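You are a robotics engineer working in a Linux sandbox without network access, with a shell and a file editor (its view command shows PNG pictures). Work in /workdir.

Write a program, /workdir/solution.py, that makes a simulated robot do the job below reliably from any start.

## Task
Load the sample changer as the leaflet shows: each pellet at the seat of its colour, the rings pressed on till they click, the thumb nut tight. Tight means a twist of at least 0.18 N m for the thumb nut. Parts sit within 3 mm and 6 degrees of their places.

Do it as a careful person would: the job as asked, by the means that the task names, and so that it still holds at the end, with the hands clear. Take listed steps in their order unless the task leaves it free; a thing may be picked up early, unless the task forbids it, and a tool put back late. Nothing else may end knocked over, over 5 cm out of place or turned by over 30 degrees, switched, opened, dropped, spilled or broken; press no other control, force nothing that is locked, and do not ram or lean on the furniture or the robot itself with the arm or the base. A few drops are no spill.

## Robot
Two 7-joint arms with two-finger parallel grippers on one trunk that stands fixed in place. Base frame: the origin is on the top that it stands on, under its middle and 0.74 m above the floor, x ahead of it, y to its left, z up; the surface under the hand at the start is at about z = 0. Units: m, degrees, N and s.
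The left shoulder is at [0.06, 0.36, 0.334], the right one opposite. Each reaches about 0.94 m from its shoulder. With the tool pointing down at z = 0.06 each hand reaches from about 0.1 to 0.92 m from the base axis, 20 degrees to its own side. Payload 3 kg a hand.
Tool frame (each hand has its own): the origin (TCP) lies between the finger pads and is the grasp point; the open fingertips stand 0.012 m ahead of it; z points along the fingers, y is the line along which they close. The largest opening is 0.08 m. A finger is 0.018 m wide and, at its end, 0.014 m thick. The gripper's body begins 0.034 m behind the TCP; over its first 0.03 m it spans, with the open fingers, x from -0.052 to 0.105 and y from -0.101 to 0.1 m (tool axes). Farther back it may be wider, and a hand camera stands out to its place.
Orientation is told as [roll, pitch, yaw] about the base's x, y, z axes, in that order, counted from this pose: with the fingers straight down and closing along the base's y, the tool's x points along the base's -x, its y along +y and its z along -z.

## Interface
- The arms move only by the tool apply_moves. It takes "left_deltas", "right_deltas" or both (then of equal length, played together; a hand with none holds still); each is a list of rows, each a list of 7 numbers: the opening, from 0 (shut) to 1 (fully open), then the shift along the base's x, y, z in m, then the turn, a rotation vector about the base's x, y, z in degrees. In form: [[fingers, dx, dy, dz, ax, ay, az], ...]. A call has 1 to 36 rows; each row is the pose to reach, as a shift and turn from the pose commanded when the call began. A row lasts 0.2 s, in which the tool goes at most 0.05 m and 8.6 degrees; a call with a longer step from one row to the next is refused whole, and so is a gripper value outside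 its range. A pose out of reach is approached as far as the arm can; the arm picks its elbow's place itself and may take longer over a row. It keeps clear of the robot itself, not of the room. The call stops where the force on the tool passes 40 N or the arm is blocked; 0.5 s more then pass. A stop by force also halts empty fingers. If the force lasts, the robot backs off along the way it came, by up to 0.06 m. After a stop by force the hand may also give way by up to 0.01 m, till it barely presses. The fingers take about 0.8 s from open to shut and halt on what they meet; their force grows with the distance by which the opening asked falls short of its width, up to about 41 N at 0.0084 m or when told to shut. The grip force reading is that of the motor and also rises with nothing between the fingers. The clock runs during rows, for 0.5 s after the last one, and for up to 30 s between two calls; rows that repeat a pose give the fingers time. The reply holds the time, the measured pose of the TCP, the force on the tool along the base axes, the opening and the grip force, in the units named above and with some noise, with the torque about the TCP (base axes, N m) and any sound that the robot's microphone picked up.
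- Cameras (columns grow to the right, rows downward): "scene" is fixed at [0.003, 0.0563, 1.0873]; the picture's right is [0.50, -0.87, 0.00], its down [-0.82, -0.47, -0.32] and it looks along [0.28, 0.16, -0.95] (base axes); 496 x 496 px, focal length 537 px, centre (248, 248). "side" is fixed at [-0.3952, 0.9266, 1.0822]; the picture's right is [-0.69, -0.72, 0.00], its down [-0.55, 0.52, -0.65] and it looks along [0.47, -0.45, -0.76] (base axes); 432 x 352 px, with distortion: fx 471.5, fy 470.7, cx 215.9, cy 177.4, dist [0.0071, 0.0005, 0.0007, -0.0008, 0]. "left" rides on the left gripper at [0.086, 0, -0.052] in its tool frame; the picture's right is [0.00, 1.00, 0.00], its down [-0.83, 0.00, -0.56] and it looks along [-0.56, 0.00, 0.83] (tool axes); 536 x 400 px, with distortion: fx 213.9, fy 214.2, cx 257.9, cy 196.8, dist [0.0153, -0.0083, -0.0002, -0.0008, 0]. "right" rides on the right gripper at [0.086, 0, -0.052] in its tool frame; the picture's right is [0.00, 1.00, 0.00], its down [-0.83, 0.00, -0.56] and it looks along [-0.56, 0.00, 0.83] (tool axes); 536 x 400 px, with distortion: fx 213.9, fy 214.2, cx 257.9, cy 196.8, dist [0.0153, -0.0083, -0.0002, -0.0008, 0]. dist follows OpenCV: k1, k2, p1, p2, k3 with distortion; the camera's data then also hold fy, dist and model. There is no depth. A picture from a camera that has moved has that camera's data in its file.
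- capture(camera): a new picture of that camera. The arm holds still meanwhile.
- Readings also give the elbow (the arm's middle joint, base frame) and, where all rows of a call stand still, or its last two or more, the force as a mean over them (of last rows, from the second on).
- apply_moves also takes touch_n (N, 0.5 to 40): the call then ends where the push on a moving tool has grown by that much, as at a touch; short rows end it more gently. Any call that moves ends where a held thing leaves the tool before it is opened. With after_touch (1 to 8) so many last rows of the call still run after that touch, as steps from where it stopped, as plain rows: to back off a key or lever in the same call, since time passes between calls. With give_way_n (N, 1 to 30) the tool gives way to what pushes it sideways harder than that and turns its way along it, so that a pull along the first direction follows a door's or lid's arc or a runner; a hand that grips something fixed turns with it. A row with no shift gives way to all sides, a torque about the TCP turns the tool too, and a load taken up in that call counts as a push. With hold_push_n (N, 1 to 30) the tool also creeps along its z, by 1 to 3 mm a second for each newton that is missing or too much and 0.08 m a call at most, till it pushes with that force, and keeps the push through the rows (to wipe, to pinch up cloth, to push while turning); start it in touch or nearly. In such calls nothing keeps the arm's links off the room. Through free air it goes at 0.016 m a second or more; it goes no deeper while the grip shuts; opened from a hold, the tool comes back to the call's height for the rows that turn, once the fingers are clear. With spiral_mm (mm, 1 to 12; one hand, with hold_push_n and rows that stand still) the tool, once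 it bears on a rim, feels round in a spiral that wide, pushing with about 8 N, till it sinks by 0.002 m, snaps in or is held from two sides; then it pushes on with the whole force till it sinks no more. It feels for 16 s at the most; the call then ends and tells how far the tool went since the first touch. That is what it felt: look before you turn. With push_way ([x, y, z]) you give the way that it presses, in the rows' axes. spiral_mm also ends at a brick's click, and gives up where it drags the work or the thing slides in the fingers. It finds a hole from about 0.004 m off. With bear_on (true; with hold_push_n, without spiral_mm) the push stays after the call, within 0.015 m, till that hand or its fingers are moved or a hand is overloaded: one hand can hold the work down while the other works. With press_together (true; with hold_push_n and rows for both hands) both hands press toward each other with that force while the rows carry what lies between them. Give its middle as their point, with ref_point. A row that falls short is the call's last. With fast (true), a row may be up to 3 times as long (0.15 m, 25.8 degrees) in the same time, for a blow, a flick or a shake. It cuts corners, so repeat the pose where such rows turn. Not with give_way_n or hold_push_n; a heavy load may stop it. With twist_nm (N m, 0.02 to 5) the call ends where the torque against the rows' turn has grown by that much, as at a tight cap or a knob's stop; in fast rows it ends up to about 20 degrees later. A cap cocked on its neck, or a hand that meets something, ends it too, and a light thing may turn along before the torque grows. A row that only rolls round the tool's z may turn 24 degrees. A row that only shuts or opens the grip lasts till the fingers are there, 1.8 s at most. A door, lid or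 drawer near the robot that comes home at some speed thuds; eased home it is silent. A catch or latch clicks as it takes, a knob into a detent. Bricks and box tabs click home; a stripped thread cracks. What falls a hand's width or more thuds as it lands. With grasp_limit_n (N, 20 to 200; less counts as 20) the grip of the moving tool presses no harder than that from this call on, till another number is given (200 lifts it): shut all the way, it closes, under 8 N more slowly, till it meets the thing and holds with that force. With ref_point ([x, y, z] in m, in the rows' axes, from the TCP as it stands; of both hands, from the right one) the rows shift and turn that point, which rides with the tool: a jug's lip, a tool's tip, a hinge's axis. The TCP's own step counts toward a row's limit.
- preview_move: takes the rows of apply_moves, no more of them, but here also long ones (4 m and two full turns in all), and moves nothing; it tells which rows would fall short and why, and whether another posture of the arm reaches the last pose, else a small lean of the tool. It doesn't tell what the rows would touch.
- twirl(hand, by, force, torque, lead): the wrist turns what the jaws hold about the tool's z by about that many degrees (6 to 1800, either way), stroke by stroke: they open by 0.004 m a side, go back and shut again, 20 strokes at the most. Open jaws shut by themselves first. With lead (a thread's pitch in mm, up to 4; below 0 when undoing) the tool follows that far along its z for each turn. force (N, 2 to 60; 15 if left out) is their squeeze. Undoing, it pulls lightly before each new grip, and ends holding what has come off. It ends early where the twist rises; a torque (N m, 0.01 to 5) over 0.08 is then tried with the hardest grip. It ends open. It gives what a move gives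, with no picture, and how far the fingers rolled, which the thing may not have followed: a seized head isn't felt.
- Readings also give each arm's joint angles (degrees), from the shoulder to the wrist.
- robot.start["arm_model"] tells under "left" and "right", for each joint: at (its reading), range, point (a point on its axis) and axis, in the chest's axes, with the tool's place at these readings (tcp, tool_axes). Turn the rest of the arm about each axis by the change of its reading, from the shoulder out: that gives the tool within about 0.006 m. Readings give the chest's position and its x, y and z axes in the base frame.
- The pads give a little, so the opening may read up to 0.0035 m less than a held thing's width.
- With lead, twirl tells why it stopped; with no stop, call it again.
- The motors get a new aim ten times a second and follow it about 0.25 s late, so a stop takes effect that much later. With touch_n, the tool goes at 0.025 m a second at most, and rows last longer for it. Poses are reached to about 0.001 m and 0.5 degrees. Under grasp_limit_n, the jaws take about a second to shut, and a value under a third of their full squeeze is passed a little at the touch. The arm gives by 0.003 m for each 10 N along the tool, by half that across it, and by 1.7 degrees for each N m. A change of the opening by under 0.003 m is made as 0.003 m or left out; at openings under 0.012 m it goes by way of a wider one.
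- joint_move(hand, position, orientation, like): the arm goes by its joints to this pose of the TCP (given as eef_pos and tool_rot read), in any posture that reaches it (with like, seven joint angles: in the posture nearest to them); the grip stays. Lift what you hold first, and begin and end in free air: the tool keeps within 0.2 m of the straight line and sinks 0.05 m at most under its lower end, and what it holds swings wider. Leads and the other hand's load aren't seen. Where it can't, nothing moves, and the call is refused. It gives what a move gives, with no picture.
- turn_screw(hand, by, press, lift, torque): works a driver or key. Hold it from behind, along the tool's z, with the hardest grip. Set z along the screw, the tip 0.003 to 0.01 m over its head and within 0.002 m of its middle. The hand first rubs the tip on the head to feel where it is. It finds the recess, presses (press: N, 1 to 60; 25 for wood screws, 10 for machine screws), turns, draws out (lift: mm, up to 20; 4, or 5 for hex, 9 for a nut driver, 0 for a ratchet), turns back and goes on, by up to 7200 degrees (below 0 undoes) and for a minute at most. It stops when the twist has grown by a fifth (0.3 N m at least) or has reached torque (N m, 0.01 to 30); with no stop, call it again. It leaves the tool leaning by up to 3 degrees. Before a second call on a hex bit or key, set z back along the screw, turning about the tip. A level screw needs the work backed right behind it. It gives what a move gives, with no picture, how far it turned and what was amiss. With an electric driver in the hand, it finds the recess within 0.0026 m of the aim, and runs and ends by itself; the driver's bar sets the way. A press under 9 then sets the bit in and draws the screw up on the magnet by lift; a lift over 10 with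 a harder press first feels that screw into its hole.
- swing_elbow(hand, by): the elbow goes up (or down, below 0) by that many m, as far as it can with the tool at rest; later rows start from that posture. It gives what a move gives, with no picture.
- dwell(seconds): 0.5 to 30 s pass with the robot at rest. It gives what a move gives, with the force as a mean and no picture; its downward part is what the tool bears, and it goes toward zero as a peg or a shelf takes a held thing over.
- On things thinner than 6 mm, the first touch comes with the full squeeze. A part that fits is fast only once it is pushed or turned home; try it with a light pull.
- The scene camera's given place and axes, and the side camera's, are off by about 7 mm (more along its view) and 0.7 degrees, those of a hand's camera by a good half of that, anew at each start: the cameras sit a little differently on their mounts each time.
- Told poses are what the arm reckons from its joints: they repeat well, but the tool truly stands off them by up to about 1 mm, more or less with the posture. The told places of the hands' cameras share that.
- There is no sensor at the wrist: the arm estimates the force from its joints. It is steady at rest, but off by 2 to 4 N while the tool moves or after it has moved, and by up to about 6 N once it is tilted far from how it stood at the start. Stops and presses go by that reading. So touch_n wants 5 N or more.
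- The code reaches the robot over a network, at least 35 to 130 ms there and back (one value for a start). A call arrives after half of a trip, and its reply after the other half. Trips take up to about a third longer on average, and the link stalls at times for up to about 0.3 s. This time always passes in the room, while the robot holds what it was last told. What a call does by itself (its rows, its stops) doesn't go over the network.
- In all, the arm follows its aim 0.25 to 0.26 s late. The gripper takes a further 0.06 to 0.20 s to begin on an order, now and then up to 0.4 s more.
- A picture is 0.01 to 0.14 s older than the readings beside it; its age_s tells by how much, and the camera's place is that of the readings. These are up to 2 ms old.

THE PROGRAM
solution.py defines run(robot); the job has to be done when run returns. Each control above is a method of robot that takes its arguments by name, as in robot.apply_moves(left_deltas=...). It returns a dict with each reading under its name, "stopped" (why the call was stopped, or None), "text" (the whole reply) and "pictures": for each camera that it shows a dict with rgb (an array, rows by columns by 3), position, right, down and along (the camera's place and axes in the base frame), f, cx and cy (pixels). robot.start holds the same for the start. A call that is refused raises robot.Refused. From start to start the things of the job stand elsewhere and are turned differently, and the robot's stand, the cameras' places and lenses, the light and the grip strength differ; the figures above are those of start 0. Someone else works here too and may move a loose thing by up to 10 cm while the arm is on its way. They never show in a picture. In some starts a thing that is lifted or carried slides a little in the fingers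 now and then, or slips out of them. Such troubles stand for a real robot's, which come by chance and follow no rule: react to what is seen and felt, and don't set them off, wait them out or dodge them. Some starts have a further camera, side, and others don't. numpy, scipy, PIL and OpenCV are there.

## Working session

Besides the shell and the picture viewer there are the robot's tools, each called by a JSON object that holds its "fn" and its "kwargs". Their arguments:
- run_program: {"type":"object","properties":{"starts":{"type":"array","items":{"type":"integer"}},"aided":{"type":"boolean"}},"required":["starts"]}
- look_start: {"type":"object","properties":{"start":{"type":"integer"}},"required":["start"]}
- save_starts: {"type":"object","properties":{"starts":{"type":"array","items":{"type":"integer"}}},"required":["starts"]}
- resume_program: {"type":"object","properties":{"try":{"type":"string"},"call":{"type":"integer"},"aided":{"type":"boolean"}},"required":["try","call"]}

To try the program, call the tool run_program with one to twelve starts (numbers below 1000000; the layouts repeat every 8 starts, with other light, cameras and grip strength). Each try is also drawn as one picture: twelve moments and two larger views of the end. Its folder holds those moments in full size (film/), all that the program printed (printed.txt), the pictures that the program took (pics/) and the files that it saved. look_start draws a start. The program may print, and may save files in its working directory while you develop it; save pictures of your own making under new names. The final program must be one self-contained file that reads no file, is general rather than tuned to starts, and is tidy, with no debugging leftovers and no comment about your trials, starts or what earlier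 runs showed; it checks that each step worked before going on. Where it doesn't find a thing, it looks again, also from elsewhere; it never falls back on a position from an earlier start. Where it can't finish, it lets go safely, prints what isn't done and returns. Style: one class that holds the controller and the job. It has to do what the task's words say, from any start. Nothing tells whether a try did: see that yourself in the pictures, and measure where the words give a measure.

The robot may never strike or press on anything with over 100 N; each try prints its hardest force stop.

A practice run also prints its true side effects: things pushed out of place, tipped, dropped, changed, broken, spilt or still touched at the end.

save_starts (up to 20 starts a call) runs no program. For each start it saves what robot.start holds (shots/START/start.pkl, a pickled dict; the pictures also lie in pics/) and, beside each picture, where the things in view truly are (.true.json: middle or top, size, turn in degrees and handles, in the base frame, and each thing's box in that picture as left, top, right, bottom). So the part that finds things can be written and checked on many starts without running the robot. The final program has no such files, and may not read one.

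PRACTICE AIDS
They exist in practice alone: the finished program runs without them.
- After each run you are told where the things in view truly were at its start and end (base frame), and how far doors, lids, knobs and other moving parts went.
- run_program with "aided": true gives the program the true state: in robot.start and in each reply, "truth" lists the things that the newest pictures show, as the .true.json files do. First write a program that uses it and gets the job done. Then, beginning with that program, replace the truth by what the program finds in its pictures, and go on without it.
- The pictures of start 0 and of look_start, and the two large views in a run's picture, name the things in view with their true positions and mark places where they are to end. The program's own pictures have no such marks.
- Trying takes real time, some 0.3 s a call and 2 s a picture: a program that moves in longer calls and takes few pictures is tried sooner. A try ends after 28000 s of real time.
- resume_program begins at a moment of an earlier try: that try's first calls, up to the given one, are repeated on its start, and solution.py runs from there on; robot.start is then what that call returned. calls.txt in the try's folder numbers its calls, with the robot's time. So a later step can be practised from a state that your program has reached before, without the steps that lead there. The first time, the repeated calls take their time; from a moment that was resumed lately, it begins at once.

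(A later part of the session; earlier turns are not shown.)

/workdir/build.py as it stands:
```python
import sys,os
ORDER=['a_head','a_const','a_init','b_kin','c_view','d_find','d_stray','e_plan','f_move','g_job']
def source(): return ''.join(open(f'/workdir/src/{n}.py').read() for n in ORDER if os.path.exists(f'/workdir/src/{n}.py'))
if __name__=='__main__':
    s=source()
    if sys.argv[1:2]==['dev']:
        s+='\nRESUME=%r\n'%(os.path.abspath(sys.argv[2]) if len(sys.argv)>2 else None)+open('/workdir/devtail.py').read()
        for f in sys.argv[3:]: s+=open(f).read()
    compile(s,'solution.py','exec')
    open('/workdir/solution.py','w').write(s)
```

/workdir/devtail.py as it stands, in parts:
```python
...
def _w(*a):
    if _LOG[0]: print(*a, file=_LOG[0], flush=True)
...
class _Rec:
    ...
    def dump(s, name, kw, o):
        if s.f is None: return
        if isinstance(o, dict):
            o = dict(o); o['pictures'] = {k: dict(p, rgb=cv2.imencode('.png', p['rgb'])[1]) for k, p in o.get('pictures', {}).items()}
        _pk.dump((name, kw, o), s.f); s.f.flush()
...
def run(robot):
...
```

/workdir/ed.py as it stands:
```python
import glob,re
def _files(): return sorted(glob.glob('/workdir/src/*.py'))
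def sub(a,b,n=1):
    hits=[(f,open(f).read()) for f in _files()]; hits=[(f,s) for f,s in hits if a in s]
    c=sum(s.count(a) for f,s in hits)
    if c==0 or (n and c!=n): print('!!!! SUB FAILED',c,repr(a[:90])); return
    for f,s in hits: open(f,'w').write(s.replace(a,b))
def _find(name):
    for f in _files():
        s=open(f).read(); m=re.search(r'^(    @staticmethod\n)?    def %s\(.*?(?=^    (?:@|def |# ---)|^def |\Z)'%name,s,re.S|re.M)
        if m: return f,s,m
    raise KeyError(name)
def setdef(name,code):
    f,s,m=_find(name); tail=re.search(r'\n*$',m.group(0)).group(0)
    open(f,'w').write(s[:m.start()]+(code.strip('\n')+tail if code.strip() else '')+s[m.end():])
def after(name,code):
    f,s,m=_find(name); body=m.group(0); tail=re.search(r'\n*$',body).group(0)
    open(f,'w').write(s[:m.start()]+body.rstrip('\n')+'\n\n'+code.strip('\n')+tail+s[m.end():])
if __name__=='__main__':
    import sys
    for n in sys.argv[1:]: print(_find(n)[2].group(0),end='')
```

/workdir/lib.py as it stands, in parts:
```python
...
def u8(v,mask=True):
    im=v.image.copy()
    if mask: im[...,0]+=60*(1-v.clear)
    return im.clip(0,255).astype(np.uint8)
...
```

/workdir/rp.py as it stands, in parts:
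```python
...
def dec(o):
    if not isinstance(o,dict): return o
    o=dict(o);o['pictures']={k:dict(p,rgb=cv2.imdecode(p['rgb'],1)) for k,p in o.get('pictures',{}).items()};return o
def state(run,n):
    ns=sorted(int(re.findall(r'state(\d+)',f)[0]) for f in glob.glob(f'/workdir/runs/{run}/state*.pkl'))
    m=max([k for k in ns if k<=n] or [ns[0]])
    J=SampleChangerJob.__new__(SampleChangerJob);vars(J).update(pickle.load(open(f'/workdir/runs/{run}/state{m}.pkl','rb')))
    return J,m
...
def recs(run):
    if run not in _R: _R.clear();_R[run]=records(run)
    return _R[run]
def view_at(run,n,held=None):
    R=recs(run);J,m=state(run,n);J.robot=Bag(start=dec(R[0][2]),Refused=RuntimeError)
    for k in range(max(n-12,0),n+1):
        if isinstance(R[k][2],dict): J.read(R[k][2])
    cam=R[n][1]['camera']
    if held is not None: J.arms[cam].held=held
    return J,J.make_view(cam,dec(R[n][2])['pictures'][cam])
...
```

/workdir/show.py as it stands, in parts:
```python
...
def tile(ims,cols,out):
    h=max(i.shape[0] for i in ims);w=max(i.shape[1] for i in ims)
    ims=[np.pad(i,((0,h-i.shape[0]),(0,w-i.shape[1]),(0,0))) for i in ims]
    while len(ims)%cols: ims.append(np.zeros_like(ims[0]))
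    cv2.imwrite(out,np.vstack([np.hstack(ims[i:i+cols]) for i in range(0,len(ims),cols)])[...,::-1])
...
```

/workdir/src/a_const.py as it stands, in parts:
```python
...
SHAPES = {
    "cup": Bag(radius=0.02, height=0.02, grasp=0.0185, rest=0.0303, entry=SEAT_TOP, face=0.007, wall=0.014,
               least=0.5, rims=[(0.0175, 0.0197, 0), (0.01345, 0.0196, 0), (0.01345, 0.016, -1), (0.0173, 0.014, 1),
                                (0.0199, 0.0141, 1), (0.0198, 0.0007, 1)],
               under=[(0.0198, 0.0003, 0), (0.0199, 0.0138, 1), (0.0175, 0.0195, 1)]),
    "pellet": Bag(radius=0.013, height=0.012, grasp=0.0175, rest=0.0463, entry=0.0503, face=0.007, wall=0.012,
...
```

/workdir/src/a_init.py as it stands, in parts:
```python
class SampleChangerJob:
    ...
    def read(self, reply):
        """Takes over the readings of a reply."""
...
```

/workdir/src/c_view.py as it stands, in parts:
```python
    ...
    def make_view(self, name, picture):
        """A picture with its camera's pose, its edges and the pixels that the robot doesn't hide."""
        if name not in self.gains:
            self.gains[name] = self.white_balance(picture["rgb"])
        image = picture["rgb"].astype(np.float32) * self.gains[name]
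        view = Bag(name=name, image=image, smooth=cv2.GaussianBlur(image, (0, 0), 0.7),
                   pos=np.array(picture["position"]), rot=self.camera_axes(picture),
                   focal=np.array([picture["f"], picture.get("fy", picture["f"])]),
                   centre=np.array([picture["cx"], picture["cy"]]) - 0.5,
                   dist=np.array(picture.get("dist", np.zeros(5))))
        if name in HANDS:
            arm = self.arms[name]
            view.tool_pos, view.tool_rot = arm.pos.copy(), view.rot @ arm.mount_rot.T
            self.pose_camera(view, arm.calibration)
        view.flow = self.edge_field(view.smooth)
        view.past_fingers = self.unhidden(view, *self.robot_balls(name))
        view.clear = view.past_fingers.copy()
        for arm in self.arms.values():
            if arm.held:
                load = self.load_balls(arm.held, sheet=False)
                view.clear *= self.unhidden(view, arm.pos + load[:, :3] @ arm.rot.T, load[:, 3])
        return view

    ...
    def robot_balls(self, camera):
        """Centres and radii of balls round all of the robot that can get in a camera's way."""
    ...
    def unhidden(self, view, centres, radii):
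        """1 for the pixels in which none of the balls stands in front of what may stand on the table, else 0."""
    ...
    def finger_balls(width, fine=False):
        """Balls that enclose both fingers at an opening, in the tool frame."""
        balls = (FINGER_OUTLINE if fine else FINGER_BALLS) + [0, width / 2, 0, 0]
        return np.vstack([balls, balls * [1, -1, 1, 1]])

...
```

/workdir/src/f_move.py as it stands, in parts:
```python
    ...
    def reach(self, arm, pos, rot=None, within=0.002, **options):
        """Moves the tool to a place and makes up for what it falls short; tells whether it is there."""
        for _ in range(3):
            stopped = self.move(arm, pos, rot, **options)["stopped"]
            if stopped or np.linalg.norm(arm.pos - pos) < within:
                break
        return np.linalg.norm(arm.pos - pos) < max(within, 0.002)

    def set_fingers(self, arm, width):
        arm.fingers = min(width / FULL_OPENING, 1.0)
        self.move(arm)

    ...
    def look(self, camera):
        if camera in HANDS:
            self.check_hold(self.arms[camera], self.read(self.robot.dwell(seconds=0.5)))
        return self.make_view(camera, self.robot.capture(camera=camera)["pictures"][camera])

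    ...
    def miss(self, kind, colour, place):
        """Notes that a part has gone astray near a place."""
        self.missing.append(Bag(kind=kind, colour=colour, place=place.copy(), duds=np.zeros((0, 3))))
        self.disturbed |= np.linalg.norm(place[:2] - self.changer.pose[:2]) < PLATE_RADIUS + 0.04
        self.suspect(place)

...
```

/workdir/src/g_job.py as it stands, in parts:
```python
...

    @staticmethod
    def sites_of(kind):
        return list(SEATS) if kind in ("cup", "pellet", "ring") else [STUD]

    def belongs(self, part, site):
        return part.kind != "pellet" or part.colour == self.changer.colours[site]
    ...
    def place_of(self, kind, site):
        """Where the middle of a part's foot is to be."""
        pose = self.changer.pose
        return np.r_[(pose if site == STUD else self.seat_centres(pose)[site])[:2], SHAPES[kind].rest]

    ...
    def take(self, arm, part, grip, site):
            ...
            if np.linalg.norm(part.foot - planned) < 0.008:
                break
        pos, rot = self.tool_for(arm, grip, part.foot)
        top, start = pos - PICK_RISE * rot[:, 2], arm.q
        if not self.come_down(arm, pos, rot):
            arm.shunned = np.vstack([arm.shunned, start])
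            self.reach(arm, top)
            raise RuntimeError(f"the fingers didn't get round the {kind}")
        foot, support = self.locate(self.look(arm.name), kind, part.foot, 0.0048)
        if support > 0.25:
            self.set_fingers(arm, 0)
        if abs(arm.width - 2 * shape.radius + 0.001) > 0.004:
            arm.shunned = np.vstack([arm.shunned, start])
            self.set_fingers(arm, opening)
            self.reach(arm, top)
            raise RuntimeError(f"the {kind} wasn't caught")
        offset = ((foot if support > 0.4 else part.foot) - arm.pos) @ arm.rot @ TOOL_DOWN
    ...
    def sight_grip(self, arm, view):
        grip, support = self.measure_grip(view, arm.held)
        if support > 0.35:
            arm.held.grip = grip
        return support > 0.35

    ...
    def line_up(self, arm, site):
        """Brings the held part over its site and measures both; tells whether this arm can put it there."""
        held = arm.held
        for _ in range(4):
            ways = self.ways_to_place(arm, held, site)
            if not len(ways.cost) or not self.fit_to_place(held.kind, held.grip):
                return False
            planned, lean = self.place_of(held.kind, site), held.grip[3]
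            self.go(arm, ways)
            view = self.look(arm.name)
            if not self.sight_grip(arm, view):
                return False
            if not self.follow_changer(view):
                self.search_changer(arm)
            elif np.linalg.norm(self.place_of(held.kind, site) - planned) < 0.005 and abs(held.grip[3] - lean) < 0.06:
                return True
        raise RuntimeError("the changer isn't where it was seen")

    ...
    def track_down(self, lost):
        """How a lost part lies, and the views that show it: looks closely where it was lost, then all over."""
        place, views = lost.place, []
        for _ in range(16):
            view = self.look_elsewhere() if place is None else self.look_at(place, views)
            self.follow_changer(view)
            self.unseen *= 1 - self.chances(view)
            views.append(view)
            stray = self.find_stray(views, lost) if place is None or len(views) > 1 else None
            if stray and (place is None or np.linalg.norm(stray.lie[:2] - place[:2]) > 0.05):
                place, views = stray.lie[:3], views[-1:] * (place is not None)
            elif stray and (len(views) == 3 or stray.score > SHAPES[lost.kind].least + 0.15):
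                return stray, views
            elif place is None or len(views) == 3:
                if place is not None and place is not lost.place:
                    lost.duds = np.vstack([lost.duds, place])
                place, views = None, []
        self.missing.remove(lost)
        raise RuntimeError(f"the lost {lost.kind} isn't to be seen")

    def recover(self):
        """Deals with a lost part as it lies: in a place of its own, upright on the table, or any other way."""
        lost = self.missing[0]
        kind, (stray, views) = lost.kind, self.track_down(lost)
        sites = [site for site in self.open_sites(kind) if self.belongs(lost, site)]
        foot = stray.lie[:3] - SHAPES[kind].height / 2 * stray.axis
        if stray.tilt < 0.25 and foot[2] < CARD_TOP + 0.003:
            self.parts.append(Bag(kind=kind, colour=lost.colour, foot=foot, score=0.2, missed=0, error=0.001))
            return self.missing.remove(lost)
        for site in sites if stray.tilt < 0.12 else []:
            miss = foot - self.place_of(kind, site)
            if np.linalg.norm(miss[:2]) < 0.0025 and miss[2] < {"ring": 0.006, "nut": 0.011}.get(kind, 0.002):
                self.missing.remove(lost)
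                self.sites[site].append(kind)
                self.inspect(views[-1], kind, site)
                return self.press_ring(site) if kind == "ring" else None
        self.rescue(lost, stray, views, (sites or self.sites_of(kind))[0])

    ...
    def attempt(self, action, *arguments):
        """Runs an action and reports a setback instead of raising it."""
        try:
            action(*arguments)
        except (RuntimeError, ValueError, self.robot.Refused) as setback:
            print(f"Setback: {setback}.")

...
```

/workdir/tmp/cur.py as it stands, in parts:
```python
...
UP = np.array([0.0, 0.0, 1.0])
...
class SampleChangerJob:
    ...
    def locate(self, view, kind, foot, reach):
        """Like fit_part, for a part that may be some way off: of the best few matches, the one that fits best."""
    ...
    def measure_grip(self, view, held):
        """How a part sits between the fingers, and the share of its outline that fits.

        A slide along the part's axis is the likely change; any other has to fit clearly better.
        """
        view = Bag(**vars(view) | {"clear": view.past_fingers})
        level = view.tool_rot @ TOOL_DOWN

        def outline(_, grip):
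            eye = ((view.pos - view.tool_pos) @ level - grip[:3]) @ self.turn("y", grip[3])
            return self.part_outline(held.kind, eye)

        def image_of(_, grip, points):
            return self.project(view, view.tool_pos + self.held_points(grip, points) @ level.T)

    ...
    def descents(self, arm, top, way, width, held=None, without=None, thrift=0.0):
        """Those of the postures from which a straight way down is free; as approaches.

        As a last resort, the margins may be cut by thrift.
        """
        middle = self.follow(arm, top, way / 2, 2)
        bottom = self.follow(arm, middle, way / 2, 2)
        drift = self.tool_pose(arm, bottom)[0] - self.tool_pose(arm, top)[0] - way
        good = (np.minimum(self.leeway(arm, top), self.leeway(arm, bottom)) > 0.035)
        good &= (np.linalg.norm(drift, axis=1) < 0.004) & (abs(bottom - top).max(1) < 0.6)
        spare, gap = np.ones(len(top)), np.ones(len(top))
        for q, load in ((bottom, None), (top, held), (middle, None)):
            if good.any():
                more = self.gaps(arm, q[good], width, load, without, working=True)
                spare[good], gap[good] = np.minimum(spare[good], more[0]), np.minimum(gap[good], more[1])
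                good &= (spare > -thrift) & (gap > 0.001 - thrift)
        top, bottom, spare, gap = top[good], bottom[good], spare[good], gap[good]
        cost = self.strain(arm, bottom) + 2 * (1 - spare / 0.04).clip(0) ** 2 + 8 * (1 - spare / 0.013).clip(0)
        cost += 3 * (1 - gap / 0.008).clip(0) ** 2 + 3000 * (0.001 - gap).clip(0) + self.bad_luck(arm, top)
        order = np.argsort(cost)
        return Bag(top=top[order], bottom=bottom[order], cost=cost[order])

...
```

```bash
cd /workdir; sed -i 's/self.missing.remove(lost)/self.missing.pop(0)/' src/g_job.py; python - <<'E'
from ed import *
sub('''            self.parts.append(Bag(kind=kind, colour=lost.colour, foot=foot, score=0.2, missed=0, error=0.001))
            return self.missing.pop(0)
''','''            self.missing.pop(0)
            return self.parts.append(Bag(kind=kind, colour=lost.colour, foot=foot, score=0.2, missed=0, error=0.001))
''')
E
cat >> mis.py <<'E'
def _settle(J, n=24):
    for _ in range(n):
        if not (J.missing or J.disturbed or any(a.held for a in J.arms.values())): return
        _pk.dump({k: v for k, v in vars(J).items() if k not in ('robot', 'survey')}, open('state%d.pkl' % J.robot.n, 'wb')); _w('state', J.robot.n)
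        J.attempt(J.advance)
E
cat > m3.py <<'E'
def mischief(J):
    for a in J.arms.values(): a.held = None
    J.miss('spacer', 'grey', np.array([.445, -.22, .1])); _settle(J)
    J.miss('ring', 'black', np.array([.295, .055, .1])); _settle(J)
    J.miss('cup', 'grey', np.array([.42, .655, .1])); _settle(J)
    J.miss('pellet', 'red', np.array([.17, .755, .1])); _settle(J)
E
python build.py dev runs/025_start104/state150.pkl mis.py m3.py
```

```text
(no output)
```

{"fn": "resume_program", "kwargs": {"try": "025_start104", "call": 159}}

```text
start 104: the program ran to its end; ended at 656 s after 186 calls; force stops 0; side effects: none; picture: runs/027_start104/film.png
truly, at the start (base frame, m): sample changer middle [0.237, 0.25, 0.046], turned -103.0 degrees; sample cup middle [0.214, 0.411, 0.01], turned -94.0 degrees; blue pellet middle [0.404, 0.387, 0.012], turned -91.0 degrees; sample cup middle [0.136, 0.476, 0.01], turned -80.0 degrees; red pellet middle [0.397, 0.558, 0.012], turned -91.0 degrees; sample cup middle [0.295, 0.576, 0.01], turned -92.0 degrees; green pellet middle [0.395, 0.33, 0.012], turned -91.0 degrees; sample cup middle [0.336, 0.642, 0.01], turned -117.0 degrees; yellow pellet middle [0.405, 0.501, 0.012], turned -91.0 degrees; sample cup middle [0.243, 0.707, 0.01], turned -108.0 degrees; purple pellet middle [0.396, 0.444, 0.012], turned -91.0 degrees; white spacer middle [0.416, 0.149, 0.017], turned -103.0 degrees; dust cover middle [0.425, -0.055, 0.009], turned -74.0 degrees; snap ring middle [0.088, 0.202, 0.008], turned 167.0 degrees; snap ring middle [0.26, -0.012, 0.008], turned -179.0 degrees; snap ring middle [0.085, 0.046, 0.008], turned 169.0 degrees
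truly, at the end (base frame, m): sample changer middle [0.237, 0.25, 0.046], turned -103.0 degrees; sample cup middle [0.214, 0.411, 0.01], turned -94.0 degrees; blue pellet middle [0.404, 0.387, 0.012], turned -91.0 degrees; sample cup middle [0.136, 0.476, 0.01], turned -80.0 degrees; red pellet middle [0.397, 0.558, 0.012], turned -91.0 degrees; sample cup middle [0.295, 0.576, 0.01], turned -92.0 degrees; green pellet middle [0.395, 0.33, 0.012], turned -91.0 degrees; sample cup middle [0.271, -0.07, 0.01], turned -176.0 degrees; yellow pellet middle [0.405, 0.501, 0.012], turned -91.0 degrees; sample cup middle [0.195, 0.056, 0.01], turned -176.0 degrees; purple pellet middle [0.396, 0.444, 0.012], turned -91.0 degrees; white spacer middle [0.416, 0.149, 0.017], turned -103.0 degrees; dust cover middle [0.425, -0.055, 0.009], turned -74.0 degrees; snap ring middle [0.088, 0.202, 0.008], turned 167.0 degrees; snap ring middle [0.296, 0.056, 0.008], turned -162.0 degrees; snap ring middle [0.085, 0.046, 0.008], turned 169.0 degrees
calls 186 real 310 cpu 120
```

```bash
cd /workdir; wc -l runs/025_start104/calls.txt; sed -n '66p;224,225p' runs/025_start104/calls.txt | cut -c1-120; grep -E "^(!|> [rst]| = find_stray)" runs/027_start104/log.txt | sed -E 's/\(\(view.*-> //; s/lie=\[([^ ]+ +[^ ]+ +[^ ]+)[^]]*\]/\1/' | cut -c1-140 | awk '!/None/ || NR%8==0' | head -50
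```

```text
242 runs/025_start104/calls.txt
66 111.8 s apply_moves
224 385.1 s capture
225 387.0 s apply_moves
> recover ()
 = find_stray {kind=spacer 0.421  0.6503 0.0106 axis=[-0.6685  0.7437  0.0028] tilt=1.568 base=-0.000471 score=0.6318} cpu0.5
 = find_stray {kind=spacer 0.4143 0.1488 0.0163 axis=[-0.0012 -0.0071  1.    ] tilt=0.00725 base=-0.0007951 score=0.698} cpu0.6
 = find_stray {kind=spacer lie=[ 0.4158  0.1496  0.0168  3.1495 -0.      0.0046] axis=[-0.003  -0.0079  1.    ] tilt=0.008472 base=-0.000333
> recover ()
 = find_stray {kind=ring lie=[ 0.3364  0.0541  0.0079  3.1499 -0.0001  0.0162] axis=[ 0.0103  0.0083 -0.9999] tilt=3.128 base=-0.0008935 sco
> rescue ({kind=ring colour=black place=[0.295 0.055 0.1  ] duds=[]}, {kind=ring lie=[ 0.3364  0.0541  0.0079  3.1499 -0.0001  0.0162] axis=
> set_aside (right)
> recover ()
 = find_stray {kind=ring lie=[ 0.296   0.0582  0.0216  1.5388 -0.3297 -0.0365] axis=[-0.2322 -0.9727 -0.0028] tilt=1.574 base=0.000602 score
 = find_stray {kind=ring lie=[ 0.2961  0.0582  0.0216  1.5083 -0.4531  0.0919] axis=[-0.2312 -0.9729 -0.0033] tilt=1.574 base=0.0005995 scor
> rescue ({kind=ring colour=black place=[0.295 0.055 0.   ] duds=[]}, {kind=ring lie=[ 0.2961  0.0582  0.0216  1.5083 -0.4531  0.0919] axis=
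> set_aside (left)
> recover ()
 = find_stray {kind=ring lie=[ 0.2964  0.0564  0.0083 -0.0226 -0.013   0.0349] axis=[-0.0134  0.0224  0.9997] tilt=0.02607 base=-0.0007424 s
> recover ()
 = find_stray {kind=cup lie=[ 0.4276  0.662   0.019  -1.0204  1.2251 -0.0056] axis=[ 0.7705  0.637  -0.0236] tilt=1.594 base=-0.001188 score
 = find_stray {kind=cup lie=[ 0.4274  0.6622  0.0194 -0.9192  1.3086  0.1413] axis=[ 0.7625  0.6465 -0.0266] tilt=1.597 base=-0.0008559 scor
> rescue ({kind=cup colour=grey place=[0.42  0.655 0.1  ] duds=[]}, {kind=cup lie=[ 0.4274  0.6622  0.0194 -0.9192  1.3086  0.1413] axis=[ 0
> set_aside (left)
> recover ()
 = find_stray {kind=cup lie=[ 0.2709 -0.0701  0.0114  0.001  -0.0602 -0.0493] axis=[-0.0602  0.0005  0.9982] tilt=0.0602 base=0.0002268 scor
> recover ()
 = find_stray {kind=pellet lie=[ 0.4018  0.5554  0.0098  3.1333  0.0007 -0.0285] axis=[0.0182 0.0082 0.9998] tilt=0.01994 base=0.003547 scor
 = find_stray {kind=pellet lie=[ 0.3984  0.5584  0.0122  0.0245 -0.0023 -0.0005] axis=[-0.0023 -0.0245  0.9997] tilt=0.02463 base=0.005908 s
```

```bash
cd /workdir; cat > lg.sh <<'E'
#!/bin/bash
grep -E "^(!|> (re|se|ta|pl|pr|ti|sl|la|make_r)| = find_stray|Traceback|[A-Z][a-z]+Error)" runs/$1*/log.txt | sed -E 's/\(\(view.*-> //; s/lie=\[ *([^ ]+ +[^ ]+ +[^ ]+)[^]]*\]/\1/; s/^(> (rescue|take)) .*/\1/; s/ cpu.*//; s/kind=//; s/(\.[0-9]{3})[0-9]+/\1/g; s/ +/ /g; s/= find_stray//' | cut -c1-140 | tr '\n' '|' | sed 's/|> recover/\n> recover/g'; echo
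E
chmod +x lg.sh; cat > m3.py <<'E'
def mischief(J):
    for a in J.arms.values(): a.held = None
    J.miss('spacer', 'grey', np.array([.445, -.22, .1])); _settle(J)
E
python build.py dev runs/025_start104/state150.pkl mis.py m3.py
```

```text
(no output)
```

{"fn": "resume_program", "kwargs": {"try": "025_start104", "call": 224}}

```text
start 104: the program ran to its end; ended at 450 s after 34 calls; force stops 0; side effects: none; picture: runs/028_start104/film.png
truly, at the start (base frame, m): sample changer middle [0.237, 0.25, 0.046], turned -103.0 degrees; sample cup middle [0.214, 0.411, 0.01], turned -94.0 degrees; blue pellet middle [0.404, 0.387, 0.012], turned -91.0 degrees; sample cup middle [0.136, 0.476, 0.01], turned -80.0 degrees; red pellet middle [0.397, 0.558, 0.012], turned -91.0 degrees; sample cup middle [0.295, 0.576, 0.01], turned -92.0 degrees; green pellet middle [0.395, 0.33, 0.012], turned -91.0 degrees; sample cup middle [0.336, 0.642, 0.01], turned -117.0 degrees; yellow pellet middle [0.405, 0.501, 0.012], turned -91.0 degrees; sample cup middle [0.243, 0.707, 0.01], turned -108.0 degrees; purple pellet middle [0.396, 0.444, 0.012], turned -91.0 degrees; white spacer middle [0.416, 0.149, 0.017], turned -103.0 degrees; dust cover middle [0.425, -0.055, 0.009], turned -74.0 degrees; snap ring middle [0.088, 0.202, 0.008], turned 167.0 degrees; snap ring middle [0.26, -0.012, 0.008], turned -179.0 degrees; snap ring middle [0.085, 0.046, 0.008], turned 169.0 degrees
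truly, at the end (base frame, m): sample changer middle [0.237, 0.25, 0.046], turned -103.0 degrees; sample cup middle [0.214, 0.411, 0.01], turned -94.0 degrees; blue pellet middle [0.404, 0.387, 0.012], turned -91.0 degrees; sample cup middle [0.136, 0.476, 0.01], turned -80.0 degrees; red pellet middle [0.173, 0.76, 0.013], turned -29.0 degrees; sample cup middle [0.295, 0.576, 0.01], turned -92.0 degrees; green pellet middle [0.395, 0.33, 0.012], turned -91.0 degrees; sample cup middle [0.427, 0.662, 0.02], turned 130.0 degrees; yellow pellet middle [0.405, 0.501, 0.012], turned -91.0 degrees; sample cup middle [0.195, 0.056, 0.01], turned -176.0 degrees; purple pellet middle [0.396, 0.444, 0.012], turned -91.0 degrees; white spacer middle [0.47, -0.269, 0.017], turned 95.0 degrees; dust cover middle [0.425, -0.055, 0.009], turned -74.0 degrees; snap ring middle [0.088, 0.202, 0.008], turned 167.0 degrees; snap ring middle [0.336, 0.054, 0.008], turned -140.0 degrees; snap ring middle [0.085, 0.046, 0.008], turned 169.0 degrees
calls 34 real 57 cpu 22
```

```bash
cd /workdir; ./lg.sh 028; cat > m3.py <<'E'
def mischief(J):
    for a in J.arms.values(): a.held = None
    J.miss('cup', 'grey', np.array([.237, .235, .1])); _settle(J)
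    J.miss('cup', 'grey', np.array([.237, .235, .1])); _settle(J)
    J.miss('pellet', 'green', np.array([.237, .26, .1])); _settle(J)
E
python build.py dev runs/026_start104/state111.pkl mis.py m3.py
```

```text
> recover ()|  {spacer 0.465 -0.213 0.011 axis=[0.634 0.771 0.043] tilt=1.528 base=-0.000 score=0.900}|> rescue|> place (right)|> set_aside (right)
> recover ()|  {spacer 0.47 -0.268 0.016 axis=[-0.001 -0.006 1. ] tilt=0.007 base=-0.000 score=0.901}|
```

{"fn": "resume_program", "kwargs": {"try": "026_start104", "call": 185}}

```text
start 104: the program ran to its end; ended at 647 s after 157 calls; force stops 0; side effects: none; picture: runs/029_start104/film.png
truly, at the start (base frame, m): sample changer middle [0.237, 0.25, 0.046], turned -103.0 degrees; sample cup middle [0.214, 0.411, 0.01], turned -94.0 degrees; blue pellet middle [0.404, 0.387, 0.012], turned -91.0 degrees; sample cup middle [0.136, 0.476, 0.01], turned -80.0 degrees; red pellet middle [0.397, 0.558, 0.012], turned -91.0 degrees; sample cup middle [0.295, 0.576, 0.01], turned -92.0 degrees; green pellet middle [0.395, 0.33, 0.012], turned -91.0 degrees; sample cup middle [0.336, 0.642, 0.01], turned -117.0 degrees; yellow pellet middle [0.405, 0.501, 0.012], turned -91.0 degrees; sample cup middle [0.243, 0.707, 0.01], turned -108.0 degrees; purple pellet middle [0.396, 0.444, 0.012], turned -91.0 degrees; white spacer middle [0.416, 0.149, 0.017], turned -103.0 degrees; dust cover middle [0.425, -0.055, 0.009], turned -74.0 degrees; snap ring middle [0.088, 0.202, 0.008], turned 167.0 degrees; snap ring middle [0.26, -0.012, 0.008], turned -179.0 degrees; snap ring middle [0.085, 0.046, 0.008], turned 169.0 degrees
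truly, at the end (base frame, m): 
calls 157 real 299 cpu 130
```

```bash
cd /workdir; ./lg.sh 029
```

```text
> recover ()|  {cup 0.307 0.274 0.044 axis=[-0.019 -0.005 0.999] tilt=0.020 base=0.034 score=0.710}|  {cup 0.305 0.274 0.046 axis=[-0.033 -0.017 0.999] tilt=0.037 base=0.035 score=0.676}|> rescue|> place (right)|> set_aside (right)
> recover ()|  {cup 0.444 -0.219 0.010 axis=[ 0.000 -0.043 0.999 ] tilt=0.043 base=-0.000 score=0.764}|> review ()
> recover ()|  {cup 0.202 0.227 0.043 axis=[-0.006 -0.301 -0.953] tilt=2.836 base=0.027 score=0.583}|  {cup 0.202 0.227 0.042 axis=[ 0.026 -0.278 -0.96 ] tilt=2.858 base=0.027 score=0.603}|> rescue|> place (right)|> set_aside (right)
> recover ()|  {cup 0.468 -0.320 0.019 axis=[-0.742 -0.668 -0.026] tilt=1.597 base=-0.000 score=0.572}|  {cup 0.468 -0.320 0.019 axis=[-0.741 -0.670 -0.023] tilt=1.595 base=-0.000 score=0.560}|> rescue|> place (right)|> set_aside (right)
> recover ()|  {cup 0.469 -0.319 0.010 axis=[ 0.011 -0.040 0.999] tilt=0.041 base=-0.000 score=0.783}|> review ()
> recover ()|  {pellet 0.235 0.304 0.034 axis=[ 0.013 -0.003 0.999] tilt=0.014 base=0.028 score=0.760}|  {pellet 0.235 0.304 0.035 axis=[0.048 0.143 0.988] tilt=0.151 base=0.027 score=0.768}|> rescue|> place (right)|> set_aside (right)
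> recover ()|  {pellet 0.270 -0.094 0.006 axis=[0.014 0.055 0.998] tilt=0.057 base=-0.000 score=0.944}|> review ()|
```

```bash
cd /workdir; cat > m4.py <<'E'
def mischief(J):
    plan = {k: list(v) for k, v in PLAN.items()}
    place = J.place
    def falling(arm):
        h = arm.held
        if h.stray or not plan.get(h.kind) or not J.line_up(arm, h.site): return place(arm)
        dx, dy, dz = plan[h.kind].pop(0)
        out = (J.place_of(h.kind, h.site) - np.r_[J.changer.pose[:2], 0]) * [1, 1, 0] + [1e-6, 0, 0]; out /= np.linalg.norm(out)
        J.reach(arm, arm.pos + dx * out + dy * np.cross(UP, out) + dz * UP)
        arm.held = None; J.set_fingers(arm, 2 * SHAPES[h.kind].radius + .02); J.miss(h.kind, h.colour, arm.pos)
        _w('! DROP', h.kind, dx, dy, dz)
        _pk.dump({k: v for k, v in vars(J).items() if k not in ('robot', 'survey', 'place')}, open('state%d.pkl' % J.robot.n, 'wb')); _w('state', J.robot.n)
    J.place = falling
    J.run()
E
sed -i "s/if k not in ('robot', 'survey')}/if k not in ('robot', 'survey', 'place')}/" devtail.py mis.py
echo "PLAN = dict(pellet=[(-.02,.005,.02),(0,0,0)], ring=[(0,0,0),(-.012,.008,.0),(-.03,.02,.03)], spacer=[(.008,0,0),(0,0,0)], cover=[(.01,0,0),(0,0,0)], nut=[(.01,0,0),(0,0,0)])" > p1.py
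python build.py dev runs/019_start104/state280.pkl m4.py p1.py
```

```text
(no output)
```

{"fn": "resume_program", "kwargs": {"try": "019_start104", "call": 280}}

```text
start 104: the program ran to its end; ended at 1066 s after 343 calls; force stops 0; side effects: none; picture: runs/030_start104/film.png
truly, at the start (base frame, m): sample changer middle [0.237, 0.25, 0.046], turned -103.0 degrees; sample cup middle [0.214, 0.411, 0.01], turned -94.0 degrees; blue pellet middle [0.404, 0.387, 0.012], turned -91.0 degrees; sample cup middle [0.136, 0.476, 0.01], turned -80.0 degrees; red pellet middle [0.397, 0.558, 0.012], turned -91.0 degrees; sample cup middle [0.295, 0.576, 0.01], turned -92.0 degrees; green pellet middle [0.395, 0.33, 0.012], turned -91.0 degrees; sample cup middle [0.336, 0.642, 0.01], turned -117.0 degrees; yellow pellet middle [0.405, 0.501, 0.012], turned -91.0 degrees; sample cup middle [0.243, 0.707, 0.01], turned -108.0 degrees; purple pellet middle [0.396, 0.444, 0.012], turned -91.0 degrees; white spacer middle [0.416, 0.149, 0.017], turned -103.0 degrees; dust cover middle [0.425, -0.055, 0.009], turned -74.0 degrees; snap ring middle [0.088, 0.202, 0.008], turned 167.0 degrees; snap ring middle [0.26, -0.012, 0.008], turned -179.0 degrees; snap ring middle [0.085, 0.046, 0.008], turned 169.0 degrees
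truly, at the end (base frame, m): sample changer middle [0.237, 0.249, 0.046], turned -104.0 degrees; sample cup middle [0.178, 0.264, 0.04], turned -174.0 degrees; blue pellet middle [0.171, 0.055, 0.006], turned 15.0 degrees; sample cup middle [0.232, 0.31, 0.04], turned -90.0 degrees; red pellet middle [0.205, 0.197, 0.052], turned -43.0 degrees; sample cup middle [0.205, 0.197, 0.04], turned -137.0 degrees; green pellet middle [0.276, 0.203, 0.052], turned -98.0 degrees; sample cup middle [0.276, 0.203, 0.04], turned 66.0 degrees; yellow pellet middle [0.294, 0.272, 0.052], turned 41.0 degrees; sample cup middle [0.294, 0.273, 0.04], turned -31.0 degrees; purple pellet middle [0.143, 0.359, 0.006], turned -65.0 degrees; white spacer middle [0.416, 0.149, 0.017], turned -103.0 degrees; dust cover middle [0.425, -0.055, 0.009], turned -74.0 degrees; snap ring middle [0.088, 0.202, 0.008], turned 167.0 degrees; snap ring middle [0.26, -0.012, 0.008], turned -179.0 degrees; snap ring middle [0.085, 0.046, 0.008], turned 169.0 degrees
Setback: the stray pellet wasn't caught.
Setback: the pellet slipped out of the fingers.
Setback: no hand can get at the pellet.
Giving up. Not done: 2 x pellet, 5 x ring, 1 x spacer, 1 x cover, 1 x nut, tightening the nut.
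calls 343 real 645 cpu 250
```

```bash
cd /workdir; ./lg.sh 030
```

```text
> take|! DROP pellet -0.02 0.005 0.02
> recover ()|  {pellet 0.217 0.260 0.036 axis=[ 0.051 -0.000 0.998] tilt=0.051 base=0.029 score=0.959}|> rescue|! rescue the stray pellet wasn't caught|! recover the stray pellet wasn't caught
> recover ()|  {pellet 0.217 0.261 0.036 axis=[0.058 0.008 0.998] tilt=0.059 base=0.029 score=0.824}|  {pellet 0.217 0.261 0.036 axis=[ 0.044 -0.014 0.998] tilt=0.046 base=0.029 score=0.921}|> rescue|> place (right)|> set_aside (right)
> recover ()|  {pellet 0.170 0.055 0.004 axis=[-0.011 0.023 0.999] tilt=0.026 base=-0.001 score=0.887}|  {pellet 0.170 0.055 0.005 axis=[-0.007 0.020 0.999] tilt=0.021 base=-0.001 score=0.892}|> review ()|> take|! take the pellet slipped out of the fingers
> recover ()|  {pellet 0.174 0.059 0.006 axis=[-0.001 0.029 0.999] tilt=0.029 base=-0.000 score=0.916}|> take|! DROP pellet 0 0 0
> recover ()|  {pellet 0.142 0.358 0.006 axis=[-0.025 0.028 0.999] tilt=0.038 base=-0.000 score=0.893}|  {pellet 0.142 0.359 0.005 axis=[-0.033 0.031 0.999 ] tilt=0.045 base=-0.000 score=0.921}|> review ()|> make_room ({pellet colour=purple foot=[ 0.142 0.358 -0.000] score=0.2 missed=0 error=0.001})|! choose no hand can get at the pellet|> take|> place (right)|> set_aside (right)|> take|> place (right)|> set_aside (right)|> take|> place (right)|> set_aside (right)|> take|> place (right)|> set_aside (right)|> take|> place (right)|> set_aside (right)|> take|> place (right)|> set_aside (right)|> take|> place (right)|> set_aside (right)|> take|> place (right)|> set_aside (right)|> take|> set_aside (right)|
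```

```bash
cd /workdir; n=$(grep -n "no hand can" runs/030*/log.txt | head -1 | cut -d: -f1); sed -n "$((n+1)),$((n+42))p" runs/030*/log.txt | cut -c1-210 | grep -v "^   #" ; grep -n -B12 "! rescue" runs/030*/log.txt | cut -c1-200 | grep "#"
```

```text
state 149
 = choose (pellet, (1, 2)) -> (right, {kind=pellet colour=blue foot=[0.404  0.3873 0.006 ] score=0.2269 missed=0 error=0.001832}, [-0.0098  0.     -0.0169  0.5236], 2) cpu5.6
> take (right, {kind=pellet colour=blue foot=[0.404  0.3873 0.006 ] score=0.2269 missed=0 error=0.001832}, [-0.0098  0.     -0.0169  0.5236], 2)
 = take_stock (view154) right {'cup': 1, 'pellet': 1, 'ring': 4, 'spacer': 1, 'cover': 1, 'nut': 1}
 = fit_part ((view154), pellet) -> ([0.4042 0.3874 0.0057], 1) cpu0.0
 = fit_part ((view158), pellet) -> ([0.4044 0.3876 0.0057], 0.8) cpu0.0
 = fit_part ((view158), pellet) -> ([0.4    0.3912 0.0058], 0.1669) cpu0.0
> place (right)
 = measure_grip (view164, {kind=pellet colour=blue grip=[-0.01   -0.     -0.0167  0.5236] site=2 tries=1 stray=False}) -> ([-0.01    0.     -0.0167  0.5236], 0) cpu0.1
> set_aside (right)
> make_way (right, arr(2, 7))
 = measure_grip (view167, {kind=pellet colour=blue grip=[-0.01   -0.     -0.0167  0.5236] site=2 tries=1 stray=False}) -> ([-0.01   -0.0001 -0.0164  0.5001], 1) cpu0.1
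 = take_stock (view167) right {'cup': 1, 'pellet': 0, 'ring': 4, 'spacer': 1, 'cover': 1, 'nut': 1}
state 171
 = choose (pellet, (1, 2)) -> (right, {kind=pellet colour=blue foot=[0.17  0.055 0.   ] score=0.2 missed=0 error=0.003}, [-0.0098  0.     -0.0169  0.5236], 2) cpu6.0
> take (right, {kind=pellet colour=blue foot=[0.17  0.055 0.   ] score=0.2 missed=0 error=0.003}, [-0.0098  0.     -0.0169  0.5236], 2)
 = take_stock (view175) right {'cup': 1, 'pellet': 1, 'ring': 4, 'spacer': 1, 'cover': 1, 'nut': 1}
 = fit_part ((view175), pellet) -> ([ 0.1711  0.0557 -0.0002], 1) cpu0.0
 = fit_part ((view179), pellet) -> ([0.1705 0.0552 0.0001], 0.8) cpu0.0
 = fit_part ((view179), pellet) -> ([0.1737 0.052  0.0002], 0.2682) cpu0.0
 = fit_part ((view179), pellet) -> ([0.1755 0.0524 0.0001], 0.1904) cpu0.0
> place (right)
43-   #32 t472 r5.9 apply r n1 g0.46 d[0. 0. 0.]  -> [268.7 290.9 144.9] [-0.1  0.1 24.7] F[ 0.9 -2.   0.6] w0.0370  
45-   #33 t474 r0.8 joint r dq[ 0  0  0  0  0  0 -1]  -> [250.8 277.6 148.9] [ 0.   0.3 71.4] F[ 0.3 -1.3 -0.7] w0.0370  
46-   #34 t476 r0.9 joint r dq[-2  0  2  0 -2  0  1]  -> [218.4 261.  103.4] [ -0.1   0.  141.6] F[-0.3 -0.9  0.9] w0.0370  
47-   #37 t479 r0.7 apply r n1 g0.46 d[ -0.2  -0.5 -26.8] {'touch_n': 8} -> [218.1 260.2  76.3] [  0.    0.  141.4] F[ 0.  -0.6 -0.3] w0.0370  
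48-   #38 t481 r1.4 apply r n10 g0.46 d[  0.    0.3 -27.8] {'touch_n': 8} -> [218.  261.   55.9] [ -0.1   0.  141.4] F[ 0.2 -1.7 -0.2] w0.0368 STOP stopped in row 10 (right hand): the force on the too
49-   #39 t482 r0.6 apply r n1 g0.46 d[0. 0. 0.]  -> [218. 261.  56.] [ -0.1   0.  141.4] F[ 0.2 -1.3 -0.4] w0.0370  
50-   #40 t483 r0.6 apply r n2 g0.46 d[ 0.4  0.  47.4]  -> [218.6 260.  103. ] [  0.    0.  141.4] F[ 0.2 -1.5 -1.1] w0.0370  
```

```bash
cd /workdir; cat > t35.py <<'E'
from rp import *
run='030_start104'
R=recs(run);J,m=state(run,164);J.robot=Bag(start=dec(R[0][2]),Refused=RuntimeError)
held=Bag(kind='pellet',colour='blue',grip=np.array([-0.01,0,-0.0167,0.5236]))
J,v=view_at(run,164,held)
im=v.image.copy(); im[...,0]+=60*(1-v.past_fingers); im=im.clip(0,255).astype(np.uint8)
J2,v2=view_at(run,36)
tile([up(im,2),up(u8(v2),2)],2,'tmp/a.png')
print(J.arms['right'].pos, J.arms['left'].pos,J.changer.colours)
E
rm -f tmp/a.png; python t35.py; grep -c "measure_grip.*, 0) cpu" runs/0[0-2]*/log.txt | grep -v ":0"
```

```text
[0.177  0.2643 0.1104] [0.4552 0.5083 0.4264] ['yellow', 'purple', 'blue', 'red', 'green']
```

View /workdir/tmp/a.png

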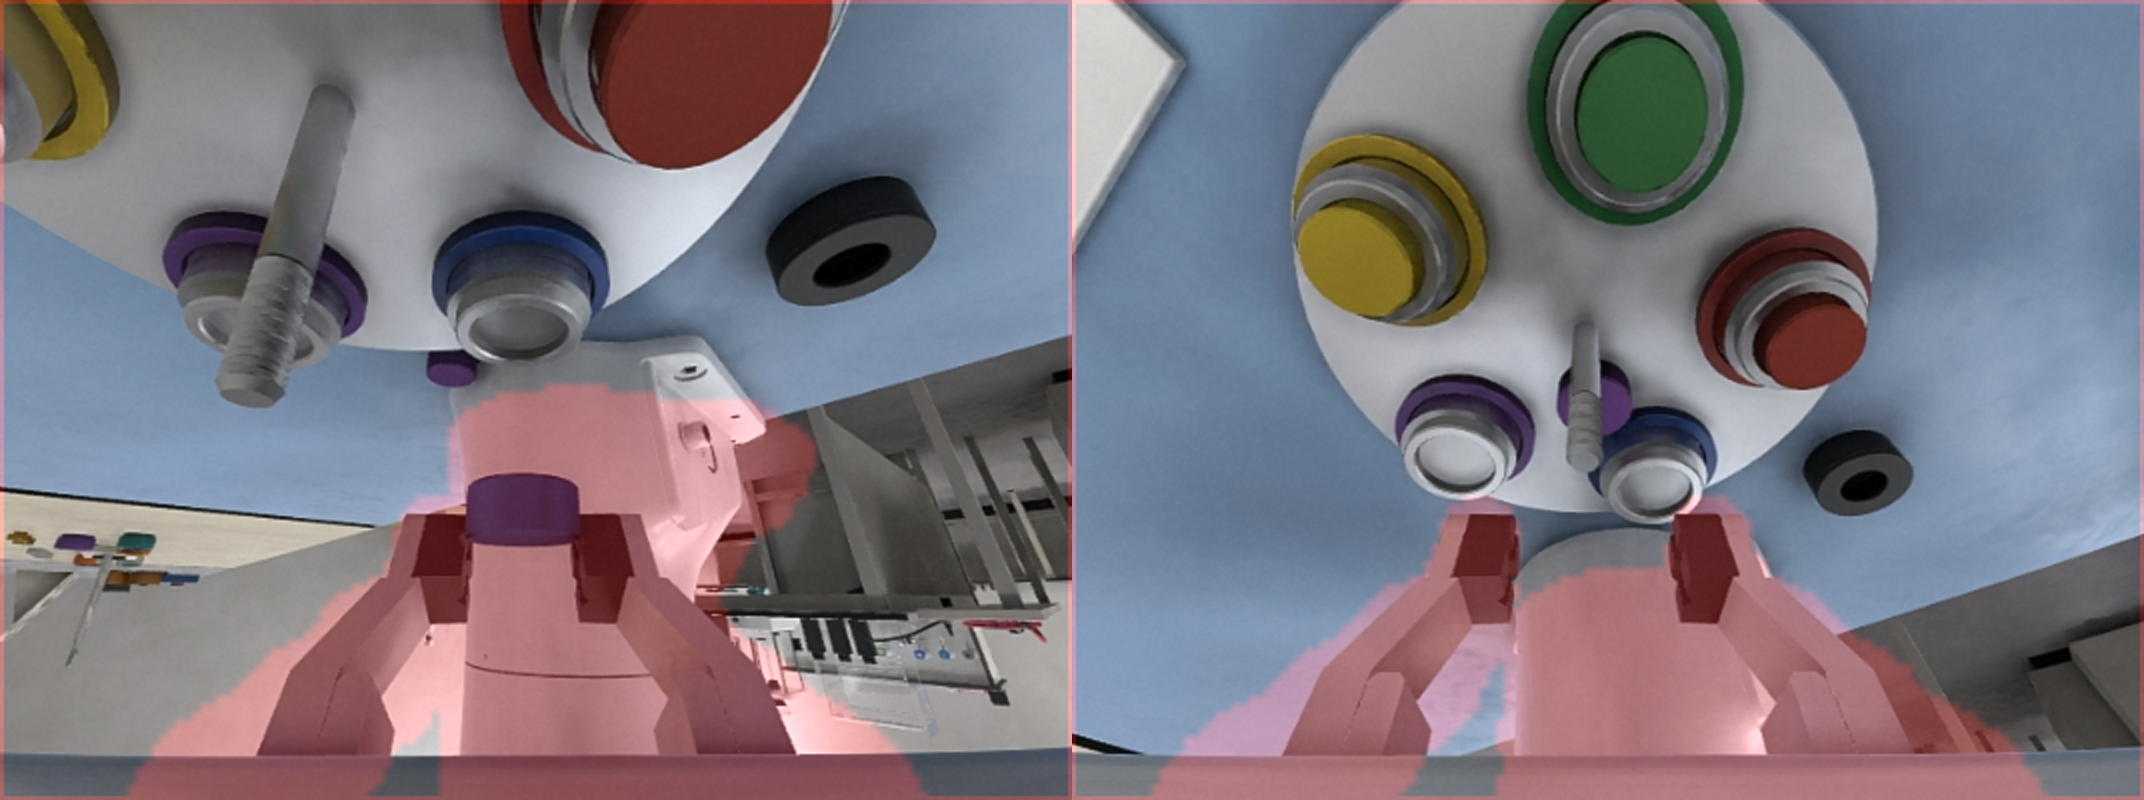

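```bash
cd /workdir; cat > e16.py <<'E'
from ed import *
sub('''        view.past_fingers = self.unhidden(view, *self.robot_balls(name))
        view.clear = view.past_fingers.copy()
''','''        view.clear = self.unhidden(view, *self.robot_balls(name))
''')
sub('''        view = Bag(**vars(view) | {"clear": view.past_fingers})
        level =''','''        view = self.close_up(view)
        level =''')
after('make_view','''
    def close_up(self, view):
        """A hand's view for what is between its fingers, which nothing but these can hide."""
        fingers = self.finger_balls(self.arms[view.name].width, fine=True)
        clear = self.unhidden(view, view.tool_pos + fingers[:, :3] @ view.tool_rot.T, fingers[:, 3])
        return Bag(**vars(view) | {"clear": clear})
''')
sub("self.locate(self.look(arm.name), kind, part.foot, 0.0048)","self.locate(self.close_up(self.look(arm.name)), kind, part.foot, 0.0048)")
sub('''            if not self.sight_grip(arm, view):
                return False
''','''            if not self.sight_grip(arm, view):
                arm.shunned = np.vstack([arm.shunned, arm.q])
                return False
''')
E
python e16.py; python - <<'E'
from ed import *
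import re
after('bad_luck','''
    @staticmethod
    def shun(arm, q):
        arm.shunned = np.vstack([arm.shunned, q])
''')
for f in ('src/f_move.py','src/g_job.py'):
    s=open(f).read(); s=re.sub(r'arm\.shunned = np\.vstack\(\[arm\.shunned, (.*)\]\)\n',r'self.shun(arm, \1)\n',s); open(f,'w').write(s)
E
grep -n "self.shun(" src/*.py | cut -c1-110; grep -n past_fingers src/*.py
echo "PLAN = dict(ring=[(0,0,0),(-.012,.008,.0),(-.03,.02,.03)], spacer=[(.008,0,0),(0,0,0)], cover=[(.01,0,0),(0,0,0)], nut=[(.01,0,0),(0,0,0)])" > p1.py
python build.py dev runs/019_start104/state413.pkl m4.py p1.py
```

```text
src/f_move.py:108:        self.shun(arm, ways.top[np.argsort(ways.cost)[:6]])
src/f_move.py:150:            self.shun(arm, q)
src/f_move.py:264:        self.shun(arm, arm.q)
src/g_job.py:135:            self.shun(arm, start)
src/g_job.py:142:            self.shun(arm, start)
src/g_job.py:221:                self.shun(arm, arm.q)
src/g_job.py:262:            self.shun(arm, start)
src/g_job.py:454:            self.shun(arm, start)
```

{"fn": "resume_program", "kwargs": {"try": "019_start104", "call": 413}}

```text
start 104: the program ran to its end; ended at 3275 s after 475 calls; force stops 0; side effects: none; picture: runs/031_start104/film.png
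truly, at the start (base frame, m): sample changer middle [0.237, 0.25, 0.046], turned -103.0 degrees; sample cup middle [0.214, 0.411, 0.01], turned -94.0 degrees; blue pellet middle [0.404, 0.387, 0.012], turned -91.0 degrees; sample cup middle [0.136, 0.476, 0.01], turned -80.0 degrees; red pellet middle [0.397, 0.558, 0.012], turned -91.0 degrees; sample cup middle [0.295, 0.576, 0.01], turned -92.0 degrees; green pellet middle [0.395, 0.33, 0.012], turned -91.0 degrees; sample cup middle [0.336, 0.642, 0.01], turned -117.0 degrees; yellow pellet middle [0.405, 0.501, 0.012], turned -91.0 degrees; sample cup middle [0.243, 0.707, 0.01], turned -108.0 degrees; purple pellet middle [0.396, 0.444, 0.012], turned -91.0 degrees; white spacer middle [0.416, 0.149, 0.017], turned -103.0 degrees; dust cover middle [0.425, -0.055, 0.009], turned -74.0 degrees; snap ring middle [0.088, 0.202, 0.008], turned 167.0 degrees; snap ring middle [0.26, -0.012, 0.008], turned -179.0 degrees; snap ring middle [0.085, 0.046, 0.008], turned 169.0 degrees
truly, at the end (base frame, m): sample changer middle [0.237, 0.249, 0.046], turned -104.0 degrees; sample cup middle [0.178, 0.264, 0.04], turned -174.0 degrees; blue pellet middle [0.178, 0.263, 0.052], turned -20.0 degrees; sample cup middle [0.232, 0.31, 0.04], turned -90.0 degrees; red pellet middle [0.205, 0.197, 0.052], turned -43.0 degrees; sample cup middle [0.205, 0.197, 0.04], turned -137.0 degrees; green pellet middle [0.276, 0.203, 0.052], turned -98.0 degrees; sample cup middle [0.276, 0.203, 0.04], turned 65.0 degrees; yellow pellet middle [0.293, 0.273, 0.052], turned 39.0 degrees; sample cup middle [0.293, 0.273, 0.04], turned -34.0 degrees; purple pellet middle [0.233, 0.31, 0.052], turned 160.0 degrees; white spacer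 middle [0.416, 0.149, 0.017], turned -103.0 degrees; dust cover middle [0.425, -0.055, 0.009], turned -74.0 degrees; snap ring middle [0.088, 0.202, 0.008], turned 167.0 degrees; snap ring middle [0.293, 0.273, 0.052], turned 174.0 degrees; snap ring middle [0.264, 0.242, 0.051], turned -147.0 degrees
Setback: the left arm finds no free way.
Setback: the left arm finds no free way.
Setback: the left arm finds no free way.
Setback: the left arm finds no free way.
Setback: the left arm finds no free way.
Setback: the left arm finds no free way.
Setback: the left arm finds no free way.
Setback: the left arm finds no free way.
Setback: the left arm finds no free way.
Setback: the left arm finds no free way.
Setback: the left arm finds no free way.
Setback: the left arm finds no free way.
Setback: the left arm finds no free way.
Setback: the left arm finds no free way.
Setback: the left arm finds no free way.
Setback: the left arm finds no free way.
Setback: the left arm finds no free way.
Setback: the left arm finds no free way.
Setback: the left arm finds no free way.
Setback: the left arm finds no free way.
Setback: the left arm finds no free way.
Setback: the left arm finds no free way.
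Setback: the left arm finds no free way.
Giving up. Not done: 2 x ring, 1 x spacer, 1 x cover, 1 x nut, tightening the nut.
calls 475 real 4421 cpu 3572
```

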